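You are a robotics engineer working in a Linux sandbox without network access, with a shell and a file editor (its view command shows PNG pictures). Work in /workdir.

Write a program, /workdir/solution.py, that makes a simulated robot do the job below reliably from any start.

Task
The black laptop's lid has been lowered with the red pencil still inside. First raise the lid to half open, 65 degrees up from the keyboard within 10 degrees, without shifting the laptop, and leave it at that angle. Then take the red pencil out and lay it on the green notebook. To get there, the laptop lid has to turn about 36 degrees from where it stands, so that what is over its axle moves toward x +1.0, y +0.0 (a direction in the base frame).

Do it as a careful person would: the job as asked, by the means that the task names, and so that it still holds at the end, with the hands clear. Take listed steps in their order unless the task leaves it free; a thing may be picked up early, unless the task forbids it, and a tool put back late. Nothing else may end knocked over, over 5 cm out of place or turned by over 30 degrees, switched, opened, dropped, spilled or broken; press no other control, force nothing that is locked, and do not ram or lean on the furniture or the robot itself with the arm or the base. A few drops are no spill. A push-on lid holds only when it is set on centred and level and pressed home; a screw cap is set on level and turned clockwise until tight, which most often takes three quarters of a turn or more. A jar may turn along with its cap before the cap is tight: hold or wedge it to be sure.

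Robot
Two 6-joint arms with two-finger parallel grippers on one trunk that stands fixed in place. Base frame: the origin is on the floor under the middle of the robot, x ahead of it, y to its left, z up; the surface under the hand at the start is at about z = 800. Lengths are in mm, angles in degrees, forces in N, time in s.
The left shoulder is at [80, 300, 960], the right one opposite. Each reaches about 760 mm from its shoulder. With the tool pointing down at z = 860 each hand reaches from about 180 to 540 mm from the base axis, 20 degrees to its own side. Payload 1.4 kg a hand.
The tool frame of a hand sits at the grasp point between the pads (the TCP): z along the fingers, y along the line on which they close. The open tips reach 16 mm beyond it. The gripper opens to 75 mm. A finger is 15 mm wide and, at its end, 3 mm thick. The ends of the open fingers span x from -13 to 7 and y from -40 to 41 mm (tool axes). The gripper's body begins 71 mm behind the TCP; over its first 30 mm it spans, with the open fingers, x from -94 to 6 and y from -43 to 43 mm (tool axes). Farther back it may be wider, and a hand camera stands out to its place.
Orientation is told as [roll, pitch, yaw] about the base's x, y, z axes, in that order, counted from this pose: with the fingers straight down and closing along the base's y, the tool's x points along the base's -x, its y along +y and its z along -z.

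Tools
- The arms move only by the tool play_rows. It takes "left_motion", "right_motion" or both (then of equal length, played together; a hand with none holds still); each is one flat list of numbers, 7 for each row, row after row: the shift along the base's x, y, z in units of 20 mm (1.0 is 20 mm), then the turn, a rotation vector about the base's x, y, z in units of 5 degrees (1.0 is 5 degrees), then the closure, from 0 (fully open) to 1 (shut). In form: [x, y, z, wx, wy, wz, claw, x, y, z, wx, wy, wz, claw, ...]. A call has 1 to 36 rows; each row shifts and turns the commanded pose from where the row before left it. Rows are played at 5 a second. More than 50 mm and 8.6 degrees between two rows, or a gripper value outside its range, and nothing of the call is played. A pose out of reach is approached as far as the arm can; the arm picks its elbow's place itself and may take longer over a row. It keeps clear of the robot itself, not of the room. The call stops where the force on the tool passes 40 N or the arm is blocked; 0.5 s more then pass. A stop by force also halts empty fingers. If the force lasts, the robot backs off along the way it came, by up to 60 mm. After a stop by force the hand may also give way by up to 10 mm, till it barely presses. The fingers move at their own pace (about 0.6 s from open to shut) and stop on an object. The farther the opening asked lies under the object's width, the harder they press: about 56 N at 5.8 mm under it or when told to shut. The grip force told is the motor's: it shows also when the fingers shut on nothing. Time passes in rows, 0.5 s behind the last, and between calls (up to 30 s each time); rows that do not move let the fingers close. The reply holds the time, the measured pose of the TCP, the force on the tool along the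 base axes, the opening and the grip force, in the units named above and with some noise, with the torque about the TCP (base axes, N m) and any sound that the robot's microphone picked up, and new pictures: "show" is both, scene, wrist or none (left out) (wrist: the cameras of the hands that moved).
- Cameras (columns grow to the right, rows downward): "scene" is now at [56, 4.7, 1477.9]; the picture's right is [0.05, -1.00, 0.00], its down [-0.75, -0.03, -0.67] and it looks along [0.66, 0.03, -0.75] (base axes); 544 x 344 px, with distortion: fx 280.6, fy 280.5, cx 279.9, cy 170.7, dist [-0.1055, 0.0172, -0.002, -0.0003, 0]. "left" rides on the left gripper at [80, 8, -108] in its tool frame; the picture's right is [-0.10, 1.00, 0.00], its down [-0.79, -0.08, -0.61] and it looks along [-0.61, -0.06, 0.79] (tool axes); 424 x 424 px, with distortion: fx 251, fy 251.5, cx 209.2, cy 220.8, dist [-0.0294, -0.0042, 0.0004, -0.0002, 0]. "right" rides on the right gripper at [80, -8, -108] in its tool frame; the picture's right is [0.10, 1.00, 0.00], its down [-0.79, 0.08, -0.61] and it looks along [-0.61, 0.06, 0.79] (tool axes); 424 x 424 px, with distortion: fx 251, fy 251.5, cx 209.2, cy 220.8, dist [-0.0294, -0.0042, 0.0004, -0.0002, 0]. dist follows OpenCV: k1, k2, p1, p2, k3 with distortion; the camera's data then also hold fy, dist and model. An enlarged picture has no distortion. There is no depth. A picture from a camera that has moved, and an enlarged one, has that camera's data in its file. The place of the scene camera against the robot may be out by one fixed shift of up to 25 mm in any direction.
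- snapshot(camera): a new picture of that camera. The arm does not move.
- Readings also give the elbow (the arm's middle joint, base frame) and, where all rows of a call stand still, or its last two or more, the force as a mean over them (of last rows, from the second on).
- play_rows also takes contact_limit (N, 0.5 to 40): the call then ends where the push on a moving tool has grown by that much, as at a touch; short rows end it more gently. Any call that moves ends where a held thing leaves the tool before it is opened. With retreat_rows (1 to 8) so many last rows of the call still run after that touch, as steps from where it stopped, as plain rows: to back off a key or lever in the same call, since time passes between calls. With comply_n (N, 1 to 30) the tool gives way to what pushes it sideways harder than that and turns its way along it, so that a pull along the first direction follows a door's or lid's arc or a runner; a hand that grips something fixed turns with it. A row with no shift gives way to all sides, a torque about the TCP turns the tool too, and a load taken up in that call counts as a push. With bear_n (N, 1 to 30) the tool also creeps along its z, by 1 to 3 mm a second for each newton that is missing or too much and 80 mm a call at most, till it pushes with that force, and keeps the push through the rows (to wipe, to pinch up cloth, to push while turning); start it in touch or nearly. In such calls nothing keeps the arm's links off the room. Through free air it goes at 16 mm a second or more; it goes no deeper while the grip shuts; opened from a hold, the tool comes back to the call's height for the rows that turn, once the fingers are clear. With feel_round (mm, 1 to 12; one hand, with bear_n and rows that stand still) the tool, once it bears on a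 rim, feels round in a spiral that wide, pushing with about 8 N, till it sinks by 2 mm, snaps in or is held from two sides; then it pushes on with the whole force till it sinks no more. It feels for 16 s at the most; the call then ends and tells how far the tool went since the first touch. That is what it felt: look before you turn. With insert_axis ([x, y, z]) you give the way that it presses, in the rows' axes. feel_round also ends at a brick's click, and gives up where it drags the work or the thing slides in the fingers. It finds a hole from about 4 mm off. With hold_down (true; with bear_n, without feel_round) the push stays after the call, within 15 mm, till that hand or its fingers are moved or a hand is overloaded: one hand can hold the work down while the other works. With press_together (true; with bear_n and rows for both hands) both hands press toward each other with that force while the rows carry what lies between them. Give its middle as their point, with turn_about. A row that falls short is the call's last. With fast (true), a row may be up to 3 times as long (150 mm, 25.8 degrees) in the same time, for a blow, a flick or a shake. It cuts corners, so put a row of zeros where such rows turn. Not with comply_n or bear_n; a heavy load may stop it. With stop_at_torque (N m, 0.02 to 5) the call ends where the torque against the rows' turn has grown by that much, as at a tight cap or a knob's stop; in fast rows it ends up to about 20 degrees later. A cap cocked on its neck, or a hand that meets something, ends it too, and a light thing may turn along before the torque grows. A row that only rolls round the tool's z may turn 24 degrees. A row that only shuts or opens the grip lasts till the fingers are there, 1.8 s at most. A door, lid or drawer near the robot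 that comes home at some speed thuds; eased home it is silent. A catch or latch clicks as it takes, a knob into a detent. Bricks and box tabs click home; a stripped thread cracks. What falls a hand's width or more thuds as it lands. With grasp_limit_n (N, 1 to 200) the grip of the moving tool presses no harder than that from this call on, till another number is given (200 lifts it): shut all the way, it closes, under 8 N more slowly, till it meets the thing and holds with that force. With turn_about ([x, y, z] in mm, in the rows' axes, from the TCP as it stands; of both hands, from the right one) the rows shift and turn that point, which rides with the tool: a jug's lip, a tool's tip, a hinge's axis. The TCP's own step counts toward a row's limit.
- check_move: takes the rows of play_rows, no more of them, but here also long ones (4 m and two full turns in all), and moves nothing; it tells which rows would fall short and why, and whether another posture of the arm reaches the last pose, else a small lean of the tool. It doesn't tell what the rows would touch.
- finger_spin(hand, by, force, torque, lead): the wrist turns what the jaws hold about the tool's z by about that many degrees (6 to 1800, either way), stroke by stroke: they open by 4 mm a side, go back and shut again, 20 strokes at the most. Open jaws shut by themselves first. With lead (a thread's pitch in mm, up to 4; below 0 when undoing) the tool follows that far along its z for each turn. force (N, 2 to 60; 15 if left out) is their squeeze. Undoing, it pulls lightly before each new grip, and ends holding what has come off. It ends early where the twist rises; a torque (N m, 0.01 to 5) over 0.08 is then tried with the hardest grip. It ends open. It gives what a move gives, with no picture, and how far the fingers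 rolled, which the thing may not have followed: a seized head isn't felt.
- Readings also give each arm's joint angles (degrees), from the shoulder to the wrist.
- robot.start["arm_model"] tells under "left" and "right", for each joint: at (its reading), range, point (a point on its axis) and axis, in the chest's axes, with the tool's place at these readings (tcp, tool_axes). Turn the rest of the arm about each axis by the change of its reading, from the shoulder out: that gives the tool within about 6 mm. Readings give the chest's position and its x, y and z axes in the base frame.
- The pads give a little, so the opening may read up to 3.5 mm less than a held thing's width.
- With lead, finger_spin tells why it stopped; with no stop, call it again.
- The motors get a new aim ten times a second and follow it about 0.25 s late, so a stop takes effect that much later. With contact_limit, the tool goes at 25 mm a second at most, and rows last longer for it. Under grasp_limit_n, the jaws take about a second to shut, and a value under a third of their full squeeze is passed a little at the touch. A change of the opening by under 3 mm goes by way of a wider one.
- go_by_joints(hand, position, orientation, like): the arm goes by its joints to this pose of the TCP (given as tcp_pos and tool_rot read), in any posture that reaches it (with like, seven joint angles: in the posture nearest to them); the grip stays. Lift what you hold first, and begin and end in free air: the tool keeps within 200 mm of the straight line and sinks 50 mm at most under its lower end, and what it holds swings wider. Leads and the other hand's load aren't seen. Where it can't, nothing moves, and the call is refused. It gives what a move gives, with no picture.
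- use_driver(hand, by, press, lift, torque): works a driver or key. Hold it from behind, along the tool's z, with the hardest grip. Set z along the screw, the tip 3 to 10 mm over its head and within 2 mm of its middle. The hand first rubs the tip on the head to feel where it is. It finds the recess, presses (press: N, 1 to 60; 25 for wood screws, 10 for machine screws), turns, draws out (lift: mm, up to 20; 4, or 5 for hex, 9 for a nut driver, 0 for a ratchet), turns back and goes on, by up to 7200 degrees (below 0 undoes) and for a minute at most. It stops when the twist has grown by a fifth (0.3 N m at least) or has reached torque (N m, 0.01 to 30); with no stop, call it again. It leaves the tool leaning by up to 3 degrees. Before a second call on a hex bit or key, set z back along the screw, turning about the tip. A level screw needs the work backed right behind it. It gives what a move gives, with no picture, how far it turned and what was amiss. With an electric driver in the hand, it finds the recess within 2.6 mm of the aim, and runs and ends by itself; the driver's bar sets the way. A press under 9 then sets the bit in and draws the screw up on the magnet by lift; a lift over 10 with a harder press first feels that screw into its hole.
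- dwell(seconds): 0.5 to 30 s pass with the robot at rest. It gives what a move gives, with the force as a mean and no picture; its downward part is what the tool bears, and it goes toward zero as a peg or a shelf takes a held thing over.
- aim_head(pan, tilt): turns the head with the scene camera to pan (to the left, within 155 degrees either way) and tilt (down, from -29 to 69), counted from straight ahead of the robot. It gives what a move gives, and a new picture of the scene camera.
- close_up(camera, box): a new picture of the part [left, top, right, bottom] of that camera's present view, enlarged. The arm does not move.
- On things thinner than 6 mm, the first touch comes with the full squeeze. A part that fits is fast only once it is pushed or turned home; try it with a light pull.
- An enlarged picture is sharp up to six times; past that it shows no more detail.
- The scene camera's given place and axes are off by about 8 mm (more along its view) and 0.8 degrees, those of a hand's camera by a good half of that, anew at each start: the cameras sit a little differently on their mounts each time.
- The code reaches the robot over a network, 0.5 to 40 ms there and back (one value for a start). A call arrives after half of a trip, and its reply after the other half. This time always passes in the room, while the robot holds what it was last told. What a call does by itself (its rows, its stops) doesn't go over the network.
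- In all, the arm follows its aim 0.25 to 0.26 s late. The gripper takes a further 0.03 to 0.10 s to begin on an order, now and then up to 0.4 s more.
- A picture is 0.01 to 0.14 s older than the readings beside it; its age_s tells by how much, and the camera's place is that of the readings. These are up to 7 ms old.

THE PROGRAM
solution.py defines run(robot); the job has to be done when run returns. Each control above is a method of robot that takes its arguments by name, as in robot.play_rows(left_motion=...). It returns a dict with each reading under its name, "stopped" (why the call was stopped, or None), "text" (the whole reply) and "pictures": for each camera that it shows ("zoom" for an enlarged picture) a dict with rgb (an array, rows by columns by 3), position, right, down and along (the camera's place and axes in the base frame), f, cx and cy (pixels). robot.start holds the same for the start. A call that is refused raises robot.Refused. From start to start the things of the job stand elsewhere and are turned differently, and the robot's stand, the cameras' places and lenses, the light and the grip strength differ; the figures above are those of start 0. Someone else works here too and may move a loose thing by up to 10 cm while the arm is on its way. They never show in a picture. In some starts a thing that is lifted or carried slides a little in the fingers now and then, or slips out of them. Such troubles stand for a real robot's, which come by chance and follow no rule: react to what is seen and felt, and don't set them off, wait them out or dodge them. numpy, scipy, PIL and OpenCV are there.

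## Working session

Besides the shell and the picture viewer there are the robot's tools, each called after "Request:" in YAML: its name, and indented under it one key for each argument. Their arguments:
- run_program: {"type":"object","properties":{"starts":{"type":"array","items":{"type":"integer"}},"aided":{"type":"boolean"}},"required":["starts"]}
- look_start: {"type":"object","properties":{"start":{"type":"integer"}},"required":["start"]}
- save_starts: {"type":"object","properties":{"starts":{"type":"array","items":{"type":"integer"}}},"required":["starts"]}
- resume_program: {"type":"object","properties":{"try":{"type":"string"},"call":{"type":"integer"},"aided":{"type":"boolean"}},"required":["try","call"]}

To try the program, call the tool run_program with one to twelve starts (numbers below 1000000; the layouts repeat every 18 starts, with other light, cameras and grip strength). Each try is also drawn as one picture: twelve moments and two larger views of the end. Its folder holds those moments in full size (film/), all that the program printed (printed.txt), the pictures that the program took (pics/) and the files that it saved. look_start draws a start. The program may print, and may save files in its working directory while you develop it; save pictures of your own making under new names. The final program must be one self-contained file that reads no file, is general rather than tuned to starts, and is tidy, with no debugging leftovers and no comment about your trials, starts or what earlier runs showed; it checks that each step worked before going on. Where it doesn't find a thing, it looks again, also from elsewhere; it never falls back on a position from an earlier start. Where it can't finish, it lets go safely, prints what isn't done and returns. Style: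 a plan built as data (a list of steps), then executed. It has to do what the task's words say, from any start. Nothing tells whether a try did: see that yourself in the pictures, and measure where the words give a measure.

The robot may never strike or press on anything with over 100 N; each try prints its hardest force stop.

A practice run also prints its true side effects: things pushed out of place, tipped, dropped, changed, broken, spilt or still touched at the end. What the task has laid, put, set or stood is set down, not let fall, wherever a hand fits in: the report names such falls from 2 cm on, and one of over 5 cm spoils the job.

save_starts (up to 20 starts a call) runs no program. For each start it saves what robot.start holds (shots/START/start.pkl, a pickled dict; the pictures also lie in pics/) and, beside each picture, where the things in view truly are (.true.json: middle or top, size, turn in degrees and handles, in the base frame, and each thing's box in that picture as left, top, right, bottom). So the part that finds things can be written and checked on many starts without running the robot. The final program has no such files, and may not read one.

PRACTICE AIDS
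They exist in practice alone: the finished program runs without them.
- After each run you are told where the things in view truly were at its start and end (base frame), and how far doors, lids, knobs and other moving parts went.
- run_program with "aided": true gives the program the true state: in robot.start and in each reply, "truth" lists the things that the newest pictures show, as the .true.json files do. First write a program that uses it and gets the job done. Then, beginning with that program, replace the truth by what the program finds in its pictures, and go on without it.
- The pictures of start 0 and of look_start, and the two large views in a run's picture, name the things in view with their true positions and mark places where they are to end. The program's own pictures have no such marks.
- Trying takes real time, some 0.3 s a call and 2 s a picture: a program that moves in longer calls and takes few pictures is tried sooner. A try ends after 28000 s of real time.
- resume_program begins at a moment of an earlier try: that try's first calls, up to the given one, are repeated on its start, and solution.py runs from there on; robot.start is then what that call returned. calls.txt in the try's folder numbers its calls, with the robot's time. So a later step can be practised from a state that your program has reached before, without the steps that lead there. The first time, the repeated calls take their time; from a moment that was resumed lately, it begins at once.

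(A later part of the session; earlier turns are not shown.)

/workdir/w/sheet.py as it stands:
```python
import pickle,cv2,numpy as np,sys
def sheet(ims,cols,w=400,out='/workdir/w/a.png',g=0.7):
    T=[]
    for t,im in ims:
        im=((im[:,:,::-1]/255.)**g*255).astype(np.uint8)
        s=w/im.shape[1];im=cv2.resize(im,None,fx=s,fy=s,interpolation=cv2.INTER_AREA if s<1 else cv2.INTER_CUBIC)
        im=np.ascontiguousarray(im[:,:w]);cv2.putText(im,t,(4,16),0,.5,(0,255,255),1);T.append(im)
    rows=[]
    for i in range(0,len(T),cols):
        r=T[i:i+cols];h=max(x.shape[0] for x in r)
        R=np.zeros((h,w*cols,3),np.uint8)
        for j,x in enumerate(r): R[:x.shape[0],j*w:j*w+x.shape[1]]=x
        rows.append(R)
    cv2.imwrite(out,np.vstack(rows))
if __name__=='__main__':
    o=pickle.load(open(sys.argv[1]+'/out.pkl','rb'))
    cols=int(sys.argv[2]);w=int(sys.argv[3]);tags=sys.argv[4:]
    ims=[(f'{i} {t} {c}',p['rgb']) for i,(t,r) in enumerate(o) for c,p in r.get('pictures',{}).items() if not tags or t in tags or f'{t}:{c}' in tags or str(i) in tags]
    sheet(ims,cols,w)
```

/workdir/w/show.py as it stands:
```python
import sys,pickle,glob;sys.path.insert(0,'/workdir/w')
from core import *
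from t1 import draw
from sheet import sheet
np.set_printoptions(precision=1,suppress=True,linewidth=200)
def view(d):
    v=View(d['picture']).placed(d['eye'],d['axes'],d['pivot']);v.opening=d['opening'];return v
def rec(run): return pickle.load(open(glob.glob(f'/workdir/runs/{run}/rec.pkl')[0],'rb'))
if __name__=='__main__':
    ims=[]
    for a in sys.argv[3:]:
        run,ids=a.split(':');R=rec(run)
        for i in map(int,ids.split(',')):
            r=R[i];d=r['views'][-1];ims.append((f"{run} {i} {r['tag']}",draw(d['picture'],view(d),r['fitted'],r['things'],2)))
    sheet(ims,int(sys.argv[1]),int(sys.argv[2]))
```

Request:
run_program:
  starts: [5,8,0,7,11,12]

```text
start 5: the program ran to its end; ended at 127 s after 78 calls; force stops 0; side effects: none; picture: runs/008_start5/film.png
truly, at the start (base frame, mm): laptop lid middle [567.0, -210.0, 896.0], turned to 29.0 degrees (shut 0.0, open 130.0); pencil middle [480.0, -138.0, 834.0], turned 0.0 degrees; notebook middle [430.0, 135.0, 806.0], turned -95.0 degrees; touchpad menu button middle [442.0, -234.0, 831.0], slid to -0.0 (shut 0.0, open 1.0); touchpad click button middle [442.0, -186.0, 830.0], slid to -0.0 (shut 0.0, open 1.0); touchpad middle [479.0, -210.0, 830.0], slid to -0.0 (shut 0.0, open 0.0); second control key middle [530.0, -301.0, 831.0], slid to -0.0 (shut 0.0, open 2.0); menu key middle [530.0, -279.0, 831.0], slid to -0.0 (shut 0.0, open 2.0); left arrow key middle [530.0, -322.0, 831.0], slid to -0.0 (shut 0.0, open 2.0); second alt key middle [530.0, -259.0, 830.0], slid to -0.0 (shut 0.0, open 2.0); down arrow key middle [530.0, -341.0, 831.0], slid to -0.0 (shut 0.0, open 2.0); right arrow key middle [530.0, -361.0, 831.0], slid to -0.0 (shut 0.0, open 2.0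); slash key middle [550.0, -289.0, 831.0], slid to -0.0 (shut 0.0, open 2.0); second shift key middle [550.0, -315.0, 831.0], slid to -0.0 (shut 0.0, open 2.0); space bar middle [530.0, -198.0, 830.0], slid to -0.0 (shut 0.0, open 2.0); full stop key middle [550.0, -270.0, 831.0], slid to -0.0 (shut 0.0, open 2.0)
truly, at the end (base frame, mm): laptop lid middle [623.0, -209.0, 943.0], turned to 63.4 degrees (shut 0.0, open 130.0); pencil middle [434.0, 134.0, 817.0], turned -6.0 degrees; notebook middle [430.0, 134.0, 806.0], turned -95.0 degrees; touchpad menu button middle [442.0, -234.0, 831.0], slid to -0.0 (shut 0.0, open 1.0); right arrow key middle [530.0, -361.0, 831.0], slid to -0.0 (shut 0.0, open 2.0); down arrow key middle [530.0, -341.0, 831.0], slid to -0.0 (shut 0.0, open 2.0); left arrow key middle [530.0, -322.0, 831.0], slid to -0.0 (shut 0.0, open 2.0); end key middle [550.0, -361.0, 831.0], slid to -0.0 (shut 0.0, open 2.0); second control key middle [530.0, -301.0, 831.0], slid to -0.0 (shut 0.0, open 2.0); up arrow key middle [550.0, -341.0, 831.0], slid to -0.0 (shut 0.0, open 2.0); touchpad click button middle [442.0, -185.0, 830.0], slid to -0.0 (shut 0.0, open 1.0); menu key middle [530.0, -279.0, 831.0], slid to -0.0 (shut 0.0, open 2.0); touchpad middle [479.0, -210.0, 830.0], slid to -0.0 (shut 0.0, open 0.0); second shift key middle [550.0, -315.0, 831.0], slid to -0.0 (shut 0.0, open 2.0); page down key middle [569.0, -361.0, 831.0], slid to -0.0 (shut 0.0, open 2.0); second alt key middle [530.0, -259.0, 830.0], slid to -0.0 (shut 0.0, open 2.0)
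truly, parts that move: laptop lid turns from 0 (shut) to 130 (open) degrees: 29 at the start, 29 to 63.7 on the way, 63.4 at the end; touchpad menu button slides from 0 (shut) to 1 (open) mm: -0 at the start, -0 to -0 on the way, -0 at the end; touchpad click button slides from 0 (shut) to 1 (open) mm: -0 at the start, -0 to -0 on the way, -0 at the end; touchpad slides from 0 (shut) to 0 (open) mm: -0 at the start, -0 to -0 on the way, -0 at the end; second control key slides from 0 (shut) to 2 (open) mm: -0 at the start, -0 to -0 on the way, -0 at the end; menu key slides from 0 (shut) to 2 (open) mm: -0 at the start, -0 to -0 on the way, -0 at the end; left arrow key slides from 0 (shut) to 2 (open) mm: -0 at the start, -0 to -0 on the way, -0 at the end; second alt key slides from 0 (shut) to 2 (open) mm: -0 at the start, -0 to -0 on the way, -0 at the end
Done: the lid stands at 63 degrees and the pencil lies on the notebook.

start 8: the program ran to its end; ended at 131 s after 81 calls; force stops 0; side effects: none; picture: runs/008_start8/film.png
truly, at the start (base frame, mm): laptop lid middle [567.0, -160.0, 896.0], turned to 29.0 degrees (shut 0.0, open 130.0); pencil middle [480.0, -88.0, 834.0], turned 0.0 degrees; notebook middle [447.0, 209.0, 806.0], turned -65.0 degrees; touchpad menu button middle [442.0, -184.0, 831.0], slid to -0.0 (shut 0.0, open 1.0); touchpad click button middle [442.0, -136.0, 830.0], slid to -0.0 (shut 0.0, open 1.0); touchpad middle [479.0, -160.0, 830.0], slid to -0.0 (shut 0.0, open 0.0); right arrow key middle [530.0, -311.0, 831.0], slid to -0.0 (shut 0.0, open 2.0); down arrow key middle [530.0, -291.0, 831.0], slid to -0.0 (shut 0.0, open 2.0); left arrow key middle [530.0, -272.0, 831.0], slid to -0.0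 (shut 0.0, open 2.0); second control key middle [530.0, -251.0, 831.0], slid to -0.0 (shut 0.0, open 2.0); menu key middle [530.0, -229.0, 831.0], slid to -0.0 (shut 0.0, open 2.0); second alt key middle [530.0, -209.0, 830.0], slid to -0.0 (shut 0.0, open 2.0); up arrow key middle [550.0, -291.0, 831.0], slid to -0.0 (shut 0.0, open 2.0); second shift key middle [550.0, -265.0, 831.0], slid to -0.0 (shut 0.0, open 2.0); slash key middle [550.0, -239.0, 831.0], slid to -0.0 (shut 0.0, open 2.0); full stop key middle [550.0, -220.0, 831.0], slid to -0.0 (shut 0.0, open 2.0)
truly, at the end (base frame, mm): laptop lid middle [626.0, -159.0, 944.0], turned to 64.7 degrees (shut 0.0, open 130.0); pencil middle [449.0, 203.0, 817.0], turned 26.0 degrees; notebook middle [447.0, 209.0, 806.0], turned -65.0 degrees; right arrow key middle [530.0, -311.0, 831.0], slid to -0.0 (shut 0.0, open 2.0); down arrow key middle [530.0, -291.0, 831.0], slid to -0.0 (shut 0.0, open 2.0); end key middle [550.0, -311.0, 831.0], slid to -0.0 (shut 0.0, open 2.0); left arrow key middle [530.0, -272.0, 831.0], slid to -0.0 (shut 0.0, open 2.0); touchpad menu button middle [442.0, -184.0, 831.0], slid to -0.0 (shut 0.0, open 1.0); up arrow key middle [550.0, -291.0, 831.0], slid to -0.0 (shut 0.0, open 2.0); page down key middle [569.0, -311.0, 831.0], slid to -0.0 (shut 0.0, open 2.0); second control key middle [530.0, -251.0, 831.0], slid to -0.0 (shut 0.0, open 2.0); second shift key middle [550.0, -265.0, 831.0], slid to -0.0 (shut 0.0, open 2.0); memory card middle [610.0, -394.0, 821.0], turned 0.0 degrees; menu key middle [530.0, -229.0, 831.0], slid to -0.0 (shut 0.0, open 2.0); enter key middle [569.0, -280.0, 831.0], slid to -0.0 (shut 0.0, open 2.0); page up key middle [588.0, -311.0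, 831.0], slid to -0.0 (shut 0.0, open 2.0)
truly, parts that move: laptop lid turns from 0 (shut) to 130 (open) degrees: 29 at the start, 29 to 64.9 on the way, 64.7 at the end; touchpad menu button slides from 0 (shut) to 1 (open) mm: -0 at the start, -0 to -0 on the way, -0 at the end; touchpad click button slides from 0 (shut) to 1 (open) mm: -0 at the start, -0 to -0 on the way, -0 at the end; touchpad slides from 0 (shut) to 0 (open) mm: -0 at the start, -0 to -0 on the way, -0 at the end; right arrow key slides from 0 (shut) to 2 (open) mm: -0 at the start, -0 to -0 on the way, -0 at the end; down arrow key slides from 0 (shut) to 2 (open) mm: -0 at the start, -0 to -0 on the way, -0 at the end; left arrow key slides from 0 (shut) to 2 (open) mm: -0 at the start, -0 to -0 on the way, -0 at the end; second control key slides from 0 (shut) to 2 (open) mm: -0 at the start, -0 to -0 on the way, -0 at the end
Done: the lid stands at 64 degrees and the pencil lies on the notebook.

start 0: the program ran to its end; ended at 132 s after 82 calls; force stops 0; side effects: none; picture: runs/008_start0/film.png
truly, at the start (base frame, mm): laptop lid middle [517.0, -110.0, 896.0], turned to 29.0 degrees (shut 0.0, open 130.0); pencil middle [430.0, -38.0, 834.0], turned 0.0 degrees; notebook middle [386.0, 236.0, 806.0], turned 79.0 degrees; right arrow key middle [480.0, -261.0, 831.0], slid to -0.0 (shut 0.0, open 2.0); down arrow key middle [480.0, -241.0, 831.0], slid to -0.0 (shut 0.0, open 2.0); touchpad menu button middle [392.0, -134.0, 831.0], slid to -0.0 (shut 0.0, open 1.0); left arrow key middle [480.0, -222.0, 831.0], slid to -0.0 (shut 0.0, open 2.0); end key middle [500.0, -261.0, 831.0], slid to -0.0 (shut 0.0, open 2.0); second control key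 middle [480.0, -201.0, 831.0], slid to -0.0 (shut 0.0, open 2.0); up arrow key middle [500.0, -241.0, 831.0], slid to -0.0 (shut 0.0, open 2.0); flat usb plug middle [445.0, 96.0, 818.0], turned 180.0 degrees; second shift key middle [500.0, -215.0, 831.0], slid to -0.0 (shut 0.0, open 2.0); menu key middle [480.0, -179.0, 831.0], slid to -0.0 (shut 0.0, open 2.0); usb stick middle [602.0, 244.0, 804.0], turned -110.0 degrees; page down key middle [519.0, -261.0, 831.0], slid to -0.0 (shut 0.0, open 2.0); slash key middle [500.0, -189.0, 831.0], slid to -0.0 (shut 0.0, open 2.0)
truly, at the end (base frame, mm): laptop lid middle [574.0, -109.0, 943.0], turned to 64.1 degrees (shut 0.0, open 130.0); pencil middle [386.0, 242.0, 817.0], turned 35.0 degrees; notebook middle [386.0, 236.0, 806.0], turned 79.0 degrees; right arrow key middle [480.0, -261.0, 831.0], slid to -0.0 (shut 0.0, open 2.0); down arrow key middle [480.0, -241.0, 831.0], slid to -0.0 (shut 0.0, open 2.0); end key middle [500.0, -261.0, 831.0], slid to -0.0 (shut 0.0, open 2.0); memory card middle [560.0, -344.0, 821.0], turned 0.0 degrees; left arrow key middle [480.0, -222.0, 831.0], slid to -0.0 (shut 0.0, open 2.0); up arrow key middle [500.0, -241.0, 831.0], slid to -0.0 (shut 0.0, open 2.0); page down key middle [519.0, -261.0, 831.0], slid to -0.0 (shut 0.0, open 2.0); card reader middle [560.0, -325.0, 821.0], turned 0.0 degrees; second control key middle [480.0, -201.0, 831.0], slid to -0.0 (shut 0.0, open 2.0); page up key middle [538.0, -261.0, 832.0], slid to -0.0 (shut 0.0, open 2.0); second shift key middle [500.0, -215.0, 831.0], slid to -0.0 (shut 0.0, open 2.0); enter key middle [519.0, -230.0, 831.0], slid to -0.0 (shut 0.0, open 2.0); touchpad menu button middle [392.0, -134.0, 831.0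], slid to -0.0 (shut 0.0, open 1.0)
truly, parts that move: laptop lid turns from 0 (shut) to 130 (open) degrees: 29 at the start, 29 to 64.3 on the way, 64.1 at the end; right arrow key slides from 0 (shut) to 2 (open) mm: -0 at the start, -0 to -0 on the way, -0 at the end; down arrow key slides from 0 (shut) to 2 (open) mm: -0 at the start, -0 to -0 on the way, -0 at the end; touchpad menu button slides from 0 (shut) to 1 (open) mm: -0 at the start, -0 to -0 on the way, -0 at the end; left arrow key slides from 0 (shut) to 2 (open) mm: -0 at the start, -0 to -0 on the way, -0 at the end; end key slides from 0 (shut) to 2 (open) mm: -0 at the start, -0 to -0 on the way, -0 at the end; second control key slides from 0 (shut) to 2 (open) mm: -0 at the start, -0 to -0 on the way, -0 at the end; up arrow key slides from 0 (shut) to 2 (open) mm: -0 at the start, -0 to -0 on the way, -0 at the end
Done: the lid stands at 64 degrees and the pencil lies on the notebook.

start 7: the program ran to its end; ended at 137 s after 84 calls; force stops 0; side effects: none; picture: runs/008_start7/film.png
truly, at the start (base frame, mm): laptop lid middle [517.0, -160.0, 896.0], turned to 29.0 degrees (shut 0.0, open 130.0); pencil middle [430.0, -88.0, 834.0], turned 0.0 degrees; notebook middle [342.0, 208.0, 806.0], turned 176.0 degrees; touchpad menu button middle [392.0, -184.0, 831.0], slid to -0.0 (shut 0.0, open 1.0); right arrow key middle [480.0, -311.0, 831.0], slid to -0.0 (shut 0.0, open 2.0); down arrow key middle [480.0, -291.0, 831.0], slid to -0.0 (shut 0.0, open 2.0); left arrow key middle [480.0, -272.0, 831.0], slid to -0.0 (shut 0.0, open 2.0); second control key middle [480.0, -251.0, 831.0], slid to -0.0 (shut 0.0, open 2.0); touchpad click button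 middle [392.0, -136.0, 830.0], slid to -0.0 (shut 0.0, open 1.0); touchpad middle [429.0, -160.0, 830.0], slid to -0.0 (shut 0.0, open 0.0); menu key middle [480.0, -229.0, 831.0], slid to -0.0 (shut 0.0, open 2.0); end key middle [500.0, -311.0, 831.0], slid to -0.0 (shut 0.0, open 2.0); up arrow key middle [500.0, -291.0, 831.0], slid to -0.0 (shut 0.0, open 2.0); second shift key middle [500.0, -265.0, 831.0], slid to -0.0 (shut 0.0, open 2.0); second alt key middle [480.0, -209.0, 830.0], slid to -0.0 (shut 0.0, open 2.0); slash key middle [500.0, -239.0, 831.0], slid to -0.0 (shut 0.0, open 2.0)
truly, at the end (base frame, mm): laptop lid middle [574.0, -159.0, 943.0], turned to 63.7 degrees (shut 0.0, open 130.0); pencil middle [339.0, 217.0, 817.0], turned -78.0 degrees; notebook middle [347.0, 208.0, 806.0], turned 176.0 degrees; right arrow key middle [480.0, -311.0, 831.0], slid to -0.0 (shut 0.0, open 2.0); down arrow key middle [480.0, -291.0, 831.0], slid to -0.0 (shut 0.0, open 2.0); end key middle [500.0, -311.0, 831.0], slid to -0.0 (shut 0.0, open 2.0); left arrow key middle [480.0, -272.0, 831.0], slid to -0.0 (shut 0.0, open 2.0); up arrow key middle [500.0, -291.0, 831.0], slid to -0.0 (shut 0.0, open 2.0); page down key middle [519.0, -311.0, 831.0], slid to -0.0 (shut 0.0, open 2.0); second control key middle [480.0, -251.0, 831.0], slid to -0.0 (shut 0.0, open 2.0); touchpad menu button middle [392.0, -184.0, 831.0], slid to -0.0 (shut 0.0, open 1.0); memory card middle [560.0, -394.0, 821.0], turned 0.0 degrees; second shift key middle [500.0, -265.0, 831.0], slid to -0.0 (shut 0.0, open 2.0); card reader middle [560.0, -375.0, 821.0], turned 0.0 degrees; page up key middle [538.0, -311.0, 831.0], slid to -0.0 (shut 0.0, open 2.0); enter key middle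 [519.0, -280.0, 831.0], slid to -0.0 (shut 0.0, open 2.0)
truly, parts that move: laptop lid turns from 0 (shut) to 130 (open) degrees: 29 at the start, 29 to 63.9 on the way, 63.7 at the end; touchpad menu button slides from 0 (shut) to 1 (open) mm: -0 at the start, -0 to -0 on the way, -0 at the end; right arrow key slides from 0 (shut) to 2 (open) mm: -0 at the start, -0 to -0 on the way, -0 at the end; down arrow key slides from 0 (shut) to 2 (open) mm: -0 at the start, -0 to -0 on the way, -0 at the end; left arrow key slides from 0 (shut) to 2 (open) mm: -0 at the start, -0 to -0 on the way, -0 at the end; second control key slides from 0 (shut) to 2 (open) mm: -0 at the start, -0 to -0 on the way, -0 at the end; touchpad click button slides from 0 (shut) to 1 (open) mm: -0 at the start, -0 to -0 on the way, -0 at the end; touchpad slides from 0 (shut) to 0 (open) mm: -0 at the start, -0 to -0 on the way, -0 at the end
Done: the lid stands at 63 degrees and the pencil lies on the notebook.

start 11: the program ran to its end; ended at 128 s after 79 calls; force stops 0; side effects: none; picture: runs/008_start11/film.png
truly, at the start (base frame, mm): laptop lid middle [567.0, -210.0, 896.0], turned to 29.0 degrees (shut 0.0, open 130.0); pencil middle [480.0, -138.0, 834.0], turned 0.0 degrees; notebook middle [416.0, 158.0, 806.0], turned -171.0 degrees; touchpad menu button middle [442.0, -234.0, 831.0], slid to -0.0 (shut 0.0, open 1.0); touchpad click button middle [442.0, -186.0, 830.0], slid to -0.0 (shut 0.0, open 1.0); touchpad middle [479.0, -210.0, 830.0], slid to -0.0 (shut 0.0, open 0.0); second control key middle [530.0, -301.0, 831.0], slid to -0.0 (shut 0.0, open 2.0); left arrow key middle [530.0, -322.0, 831.0], slid to -0.0 (shut 0.0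, open 2.0); menu key middle [530.0, -279.0, 831.0], slid to -0.0 (shut 0.0, open 2.0); down arrow key middle [530.0, -341.0, 831.0], slid to -0.0 (shut 0.0, open 2.0); second alt key middle [530.0, -259.0, 830.0], slid to -0.0 (shut 0.0, open 2.0); right arrow key middle [530.0, -361.0, 831.0], slid to -0.0 (shut 0.0, open 2.0); second shift key middle [550.0, -315.0, 831.0], slid to -0.0 (shut 0.0, open 2.0); slash key middle [550.0, -289.0, 831.0], slid to -0.0 (shut 0.0, open 2.0); full stop key middle [550.0, -270.0, 831.0], slid to -0.0 (shut 0.0, open 2.0); up arrow key middle [550.0, -341.0, 831.0], slid to -0.0 (shut 0.0, open 2.0)
truly, at the end (base frame, mm): laptop lid middle [624.0, -209.0, 943.0], turned to 64.1 degrees (shut 0.0, open 130.0); pencil middle [414.0, 148.0, 817.0], turned 99.0 degrees; notebook middle [414.0, 158.0, 806.0], turned -171.0 degrees; touchpad menu button middle [442.0, -234.0, 831.0], slid to -0.0 (shut 0.0, open 1.0); right arrow key middle [530.0, -361.0, 831.0], slid to -0.0 (shut 0.0, open 2.0); down arrow key middle [530.0, -341.0, 831.0], slid to -0.0 (shut 0.0, open 2.0); left arrow key middle [530.0, -322.0, 831.0], slid to -0.0 (shut 0.0, open 2.0); end key middle [549.0, -361.0, 831.0], slid to -0.0 (shut 0.0, open 2.0); second control key middle [530.0, -301.0, 831.0], slid to -0.0 (shut 0.0, open 2.0); touchpad click button middle [442.0, -185.0, 830.0], slid to -0.0 (shut 0.0, open 1.0); up arrow key middle [549.0, -341.0, 831.0], slid to -0.0 (shut 0.0, open 2.0); menu key middle [530.0, -279.0, 831.0], slid to -0.0 (shut 0.0, open 2.0); touchpad middle [479.0, -210.0, 830.0], slid to -0.0 (shut 0.0, open 0.0); second shift key middle [550.0, -315.0, 831.0], slid to -0.0 (shut 0.0, open 2.0); page down key middle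 [568.0, -361.0, 831.0], slid to -0.0 (shut 0.0, open 2.0); second alt key middle [530.0, -259.0, 830.0], slid to -0.0 (shut 0.0, open 2.0)
truly, parts that move: laptop lid turns from 0 (shut) to 130 (open) degrees: 29 at the start, 29 to 64.4 on the way, 64.1 at the end; touchpad menu button slides from 0 (shut) to 1 (open) mm: -0 at the start, -0 to -0 on the way, -0 at the end; touchpad click button slides from 0 (shut) to 1 (open) mm: -0 at the start, -0 to -0 on the way, -0 at the end; touchpad slides from 0 (shut) to 0 (open) mm: -0 at the start, -0 to -0 on the way, -0 at the end; second control key slides from 0 (shut) to 2 (open) mm: -0 at the start, -0 to -0 on the way, -0 at the end; left arrow key slides from 0 (shut) to 2 (open) mm: -0 at the start, -0 to -0 on the way, -0 at the end; menu key slides from 0 (shut) to 2 (open) mm: -0 at the start, -0 to -0 on the way, -0 at the end; down arrow key slides from 0 (shut) to 2 (open) mm: -0 at the start, -0 to -0 on the way, -0 at the end
Done: the lid stands at 64 degrees and the pencil lies on the notebook.

start 12: the program ran to its end; ended at 138 s after 84 calls; force stops 0; side effects: none; picture: runs/008_start12/film.png
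truly, at the start (base frame, mm): laptop lid middle [517.0, -210.0, 897.0], turned to 29.2 degrees (shut 0.0, open 130.0); pencil middle [430.0, -138.0, 834.0], turned 0.0 degrees; notebook middle [470.0, 159.0, 806.0], turned 6.0 degrees; touchpad menu button middle [392.0, -234.0, 831.0], slid to -0.0 (shut 0.0, open 1.0); touchpad click button middle [392.0, -186.0, 830.0], slid to -0.0 (shut 0.0, open 1.0); touchpad middle [429.0, -210.0, 830.0], slid to -0.0 (shut 0.0, open 0.0); second control key middle [480.0, -301.0, 831.0], slid to -0.0 (shut 0.0, open 2.0); menu key middle [480.0, -279.0, 831.0], slid to -0.0 (shut 0.0, open 2.0); left arrow key middle [480.0, -322.0, 831.0], slid to -0.0 (shut 0.0, open 2.0); second alt key middle [480.0, -259.0, 830.0], slid to -0.0 (shut 0.0, open 2.0); down arrow key middle [480.0, -341.0, 831.0], slid to -0.0 (shut 0.0, open 2.0); right arrow key middle [480.0, -361.0, 831.0], slid to -0.0 (shut 0.0, open 2.0); full stop key middle [500.0, -270.0, 831.0], slid to -0.0 (shut 0.0, open 2.0); comma key middle [500.0, -251.0, 831.0], slid to -0.0 (shut 0.0, open 2.0); space bar middle [480.0, -198.0, 830.0], slid to -0.0 (shut 0.0, open 2.0); letter m key middle [500.0, -232.0, 830.0], slid to -0.0 (shut 0.0, open 2.0)
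truly, at the end (base frame, mm): laptop lid middle [575.0, -209.0, 943.0], turned to 64.2 degrees (shut 0.0, open 130.0); pencil middle [470.0, 170.0, 817.0], turned -85.0 degrees; notebook middle [469.0, 159.0, 806.0], turned 6.0 degrees; right arrow key middle [480.0, -361.0, 831.0], slid to -0.0 (shut 0.0, open 2.0); down arrow key middle [480.0, -341.0, 831.0], slid to -0.0 (shut 0.0, open 2.0); touchpad menu button middle [392.0, -234.0, 831.0], slid to -0.0 (shut 0.0, open 1.0); left arrow key middle [480.0, -322.0, 831.0], slid to -0.0 (shut 0.0, open 2.0); end key middle [500.0, -361.0, 831.0], slid to -0.0 (shut 0.0, open 2.0); up arrow key middle [500.0, -342.0, 831.0], slid to -0.0 (shut 0.0, open 2.0); second control key middle [480.0, -301.0, 831.0], slid to -0.0 (shut 0.0, open 2.0); page down key middle [519.0, -361.0, 831.0], slid to -0.0 (shut 0.0, open 2.0); second shift key middle [500.0, -315.0, 831.0], slid to -0.0 (shut 0.0, open 2.0); menu key middle [480.0, -279.0, 831.0], slid to -0.0 (shut 0.0, open 2.0); enter key middle [519.0, -330.0, 831.0], slid to -0.0 (shut 0.0, open 2.0); slash key middle [500.0, -289.0, 831.0], slid to -0.0 (shut 0.0, open 2.0); page up key middle [538.0, -361.0, 831.0], slid to -0.0 (shut 0.0, open 2.0)
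truly, parts that move: laptop lid turns from 0 (shut) to 130 (open) degrees: 29.2 at the start, 29.2 to 64.6 on the way, 64.2 at the end; touchpad menu button slides from 0 (shut) to 1 (open) mm: -0 at the start, -0 to -0 on the way, -0 at the end; touchpad click button slides from 0 (shut) to 1 (open) mm: -0 at the start, -0 to -0 on the way, -0 at the end; touchpad slides from 0 (shut) to 0 (open) mm: -0 at the start, -0 to -0 on the way, -0 at the end; second control key slides from 0 (shut) to 2 (open) mm: -0 at the start, -0 to -0 on the way, -0 at the end; menu key slides from 0 (shut) to 2 (open) mm: -0 at the start, -0 to -0 on the way, -0 at the end; left arrow key slides from 0 (shut) to 2 (open) mm: -0 at the start, -0 to -0 on the way, -0 at the end; second alt key slides from 0 (shut) to 2 (open) mm: -0 at the start, -0 to -0 on the way, -0 at the end
Done: the lid stands at 64 degrees and the pencil lies on the notebook.
```

```bash
cd /workdir; python3 w/sum.py 008
```

```text
== 008_start0 Done: the lid stands at 64 degrees and the pencil lies on the notebook.
  lid [48.6, 60.6, 64.1] G ['right (-8, 1, 42)'] fing [0.95, 0.9, 1.0, 0.94]
  reg 9:r91/96(4.6,10) 10:r96/79(4.1,8) 20:t89/38/84/88/80(2.5,22) 21:t84/46/76/91/33(0.3,8) 22:t54/50/74/90/0(0.5,2) 23:l67/33/40(0.4,4)
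   take 39.5 36.0 34.1 32.8 31.6 31.5 31.5 31.1 |    set 24.9 24.9 21.3 21.4 20.0 20.5 16.8 16.8 16.7 16.4 16.4 16.1 16.2 | op ['6.1']
== 008_start5 Done: the lid stands at 63 degrees and the pencil lies on the notebook.
  lid [46.3, 60.8, 63.8] G ['right (-8, 1, 42)'] fing [0.95, 0.93, 0.85, 0.83]
  reg 9:r92/95(4.0,41) 10:r80/81(2.8,15) 20:t64/50/77/62/41(2.8,10) 21:t71/26/85/57/26(1.5,4) 22:t74/50/74/77/0(0.4,2) 23:l81/47/63(2.1,10)
   take 39.9 37.3 34.5 33.1 32.6 32.4 32.4 31.9 |    set 24.3 23.1 21.9 17.0 16.4 16.3 15.8 15.5 | op ['6.1']
== 008_start7 Done: the lid stands at 63 degrees and the pencil lies on the notebook.
  lid [47.8, 59.6, 63.6] G ['left (-8, 1, 42)'] fing [0.99, 0.96, 0.94, 0.91]
  reg 9:r86/96(2.1,27) 10:r91/85(1.4,15) 20:t83/61/88/85/88(4.6,15) 21:t85/61/73/88/0(1.1,3) 22:t68/44/73/87/0(0.2,1) 23:l78/64/83(2.6,15)
   take 41.7 39.3 35.8 35.2 35.2 35.0 34.9 34.8 34.8 34.6 34.8 |    set 22.5 21.1 19.3 18.1 17.2 16.8 16.4 16.2 16.0 16.3 | op ['5.9']
== 008_start8 Done: the lid stands at 64 degrees and the pencil lies on the notebook.
  lid [50.6, 61.6, 64.7] G ['left (-8, 1, 42)'] fing [0.99, 0.92, 0.94, 0.89]
  reg 9:r82/91(2.0,17) 10:r88/70(1.5,11) 20:t76/61/81/92/6(6.3,12) 21:t85/50/75/97/0(1.3,3) 22:t75/44/77/93/0(0.4,2) 23:l92/0/0(3.5,7)
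   take 39.2 35.7 34.8 34.6 34.6 34.2 34.1 34.1 33.9 34.2 |    set 22.7 19.6 18.8 18.5 17.6 17.0 16.7 16.2 16.2 | op ['5.8']
== 008_start11 Done: the lid stands at 64 degrees and the pencil lies on the notebook.
  lid [53.0, 64.3] G ['right (-8, 1, 42)'] fing [0.99, 0.9, 0.93, 0.93]
  reg 9:r95/86(6.3,7) 10:r72/70(5.4,16) 19:t71/50/87/78/82(3.8,15) 20:t86/33/81/89/0(1.4,6) 21:t78/50/78/93/0(0.4,3) 22:l91/0/0(3.0,8)
   take 40.3 36.4 35.3 35.2 35.0 35.0 34.9 34.9 34.7 34.6 35.5 |    set 22.5 21.8 19.9 18.6 18.0 17.6 16.6 15.7 15.4 | op ['6.2']
== 008_start12 Done: the lid stands at 64 degrees and the pencil lies on the notebook.
  lid [48.2, 60.8, 64.4] G ['left (-8, 1, 42)'] fing [0.94, 0.93, 0.98, 0.95]
  reg 9:r89/96(3.3,14) 10:r93/90(2.8,13) 20:t75/50/86/86/75(4.5,22) 21:t79/33/77/87/85(0.5,3) 22:t64/66/68/88/20(0.5,2) 23:l79/66/89(4.0,10)
   take 37.7 36.4 36.0 35.7 35.5 35.5 35.4 35.4 35.3 35.5 36.0 |    set 21.7 21.4 19.6 19.1 19.2 18.4 18.0 17.3 16.5 16.5 | op ['5.9']
```

```bash
cd /workdir; grep -h "lay_pencil" runs/008_start7/log.txt | sed 's/  */ /g; s/<lay_pencil//' | cut -c1-170; grep -h "touch_down<take\|open_to<take\|go<take" runs/008_start0/log.txt | tail -14 | sed 's/  */ /g; s/<take_pencil//' | cut -c1-170; python3 w/show.py 4 400 008_start0:20,21,22,23 008_start12:20,21,22,23
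```

```text
P l go<carry 104.1 cmd [-81.8 311.9 -18.6] got [-90.8 305.3 -8.8] tip [306.6 230.1 848.8] rpy [ -1.9 -42.5 -91.8] F [-3.4 -1.3 -0.1] op 5.9 
P l go<carry 105.3 cmd [ 2.9 0.7 -9.8] got [ 7.6 0. -5.6] tip [314.2 230.1 843.2] rpy [ 1. -42.3 -93.6] F [-1. -0.7 1.6] op 5.9 
P l go<carry 106.4 cmd [-4.1 0.8 -4.2] got [-4.9 0.6 -4.3] tip [309.3 230.7 838.9] rpy [ -0.1 -42. -92.7] F [1.1 0.2 1. ] op 5.9 
P l look<register 107.3 cmd [0. 0. 0.] got [-0.1 0. -0.1] tip [309.2 230.7 838.8] rpy [ -0.1 -42. -92.7] F [ 1.1 -0.5 2.3] op 5.9 
M 23 reg:lay_pencil {'notebook': 0.79, 'laptop': 0.64, 'lid': 0.84} camera [ -0.9 2.4 0.1 -4.8 -11.1 8.3] notebook [312.2 224.1 -2.3] 0.2
P l go 109.3 cmd [ 3.9 11.9 -19.9] got [ 4.5 10. -23.9] tip [308.9 229.7 823.1] rpy [ -1.4 -42.3 -76.8] F [ 3.4 0.6 -0.3] op 5.9 
P l touch_down<set_down 110.6 cmd [ 0.8 1.1 -2.9] got [ 2.4 1.5 -0.6] tip [311.3 231.2 822.5] rpy [ -0.7 -42.2 -77.1] F [-1.3 -1. 1. ] op 5.9 
P l touch_down<set_down 111.9 cmd [-0.4 0.3 -2.7] got [-0.4 0.5 -1.4] tip [310.9 231.7 821.1] rpy [ -1. -42.2 -76.9] F [-0.6 -1. 1.3] op 5.9 
P l touch_down<set_down 113.1 cmd [-0.2 0.1 -2.2] got [ 0.3 -0. -1.8] tip [311.2 231.7 819.3] rpy [ -1.1 -42.2 -76.8] F [-0.3 -0.5 1.5] op 5.9 
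P l touch_down<set_down 114.2 cmd [-0.3 0.1 -2. ] got [ 0.4 0. -1.2] tip [311.5 231.7 818.1] rpy [ -0.8 -42.2 -77. ] F [-0.4 0.1 1.1] op 5.9 
P l touch_down<set_down 115.3 cmd [-0.5 0.1 -2. ] got [ 0.1 0.2 -0.9] tip [311.7 231.9 817.2] rpy [ -0.7 -42.2 -77.1] F [ 0.4 -0.3 2.7] op 5.9 
P l touch_down<set_down 116.4 cmd [ 0. 0. -2.] got [ 0. 0.2 -0.4] tip [311.7 232.1 816.8] rpy [ -0.6 -42.3 -77.2] F [ 0.4 -1. 3.4] op 5.9 
P l touch_down<set_down 117.5 cmd [ 0. 0. -2.] got [ 0.2 -0.2 -0.5] tip [311.9 231.9 816.4] rpy [ -0.5 -42.4 -77.2] F [-1.9 -1.1 5.2] op 5.9 
P l touch_down<set_down 118.7 cmd [ 0. 0. -2.] got [ 0.1 -0.1 -0.2] tip [312. 231.8 816.2] rpy [ -0.5 -42.5 -77.1] F [-2. -0.9 7.1] op 5.9 
P l touch_down<set_down 119.8 cmd [ 0. 0. -2.] got [ 0.2 -0.5 -0.2] tip [312.2 231.3 816. ] rpy [ -0.5 -42.7 -77. ] F [-2.1 0.4 8.4] op 5.9 
P l touch_down<set_down 120.9 cmd [0. 0. 2.7] got [ 0.2 -0.3 0.3] tip [312.4 231. 816.3] rpy [ -0.5 -42.7 -77.1] F [-1.6 -0.8 6.9] op 5.9 
P l open_to<set_down 122.4 cmd [0. 0. 0.] got [-1.4 -1.1 -0.4] tip [311. 229.9 815.9] rpy [ -1. -43. -76.9] F [-2.4 0. 5.8] op 24.2 
P l set_down 124.5 cmd [ 0. 0. 50.] got [-4.8 2.2 35.9] tip [306.2 232.1 851.8] rpy [ -2.2 -42.2 -76.1] F [-0.6 0. -2.6] op 24.0 
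P l go<park 129.2 cmd [-79.2 235.3 97.6] got [-83.9 239.8 100.9] tip [222.4 472. 952.7] rpy [ 0.8 0.1 24.3] F [-2.8 -3.8 -3.5] op 24.0 
P r go 69.3 cmd [ 49.7 -10.7 -71. ] got [ 54.6 -7.8 -66.7] tip [403.1 -29.5 894.6] rpy [ 0.7 -42.2 -1.2] F [-0.3 0.3 1.9] op 23.9 
P r go 73.2 cmd [ 16.6 -0.1 -51.2] got [ 16.1 -1. -51. ] tip [415.1 -33.8 849.2] rpy [ -0.3 -42.2 -0.6] F [-0.3 0.3 1.4] op 23.9 
P r go 75.7 cmd [ 0.2 1.2 -7.8] got [ 0.9 1.3 -6.8] tip [416.6 -32.7 844. ] rpy [ -0.3 -41.7 -0.7] F [-0.4 0.6 2. ] op 23.9 
P r touch_down 77.0 cmd [-0.3 -0. -4.3] got [-0.1 0.1 -4.5] tip [416.5 -32.6 839.5] rpy [ -0.2 -41.9 -0.7] F [-0.2 1.3 1.9] op 23.9 
P r touch_down 78.3 cmd [-0.2 -0.1 -2.8] got [ 0.7 0. -3.5] tip [417.2 -32.6 836. ] rpy [ -0.1 -42. -0.7] F [0.5 0.9 1.5] op 23.9 
P r touch_down 79.5 cmd [-0.6 -0.1 -2. ] got [-1.2 -0.5 -1.9] tip [416. -33.1 834.1] rpy [ -0.3 -41.9 -0.6] F [-0.2 -0.1 1.7] op 23.9 
P r touch_down 80.6 cmd [ 0. 0.2 -2. ] got [ 0.2 0.5 -1.3] tip [416.2 -32.6 832.8] rpy [ -0.3 -41.9 -0.6] F [-0.9 1. 2. ] op 23.9 
P r touch_down 81.7 cmd [ 0. 0. -2.] got [-0.2 0.3 -1.2] tip [416. -32.3 831.6] rpy [ -0.2 -42. -0.7] F [-0.3 -0.9 3.3] op 23.9 
P r touch_down 82.8 cmd [ 0. 0. -2.] got [ 0.8 -0.4 -0.1] tip [416.9 -32.7 831.5] rpy [ -0.1 -42.1 -0.7] F [-1.2 0.7 3.2] op 23.9 
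P r touch_down 83.9 cmd [ 0. 0. -2.] got [0.5 0.5 0. ] tip [417.4 -32.1 831.5] rpy [ 0. -42.2 -0.8] F [-1.4 -0.4 4.2] op 23.9 
P r touch_down 85.0 cmd [ 0. 0. -2.] got [ 0.8 0. -0.4] tip [418.2 -32.1 831.1] rpy [ 0.1 -42.5 -0.9] F [-1.5 -0.9 4.8] op 23.9 
P r open_to 86.5 cmd [0. 0. 0.] got [ 0.7 -2.1 0. ] tip [418.9 -34.2 831.2] rpy [ -0.3 -42.6 -0.6] F [-1.1 -0.5 4.7] op 6.1 
P r go 88.4 cmd [ 0.2 -0.1 26.1] got [-5.7 -3.4 4.8] tip [413.2 -37.7 836. ] rpy [ -1.5 -40.7 0.1] F [-0.4 0.8 -2.7] op 6.1 
P r go 90.1 cmd [ 5.3 3.1 21. ] got [ 5.6 5.1 21.9] tip [418.8 -32.5 857.9] rpy [ 0. -41.9 -0.8] F [-0.1 0.2 -3. ] op 6.1 
```

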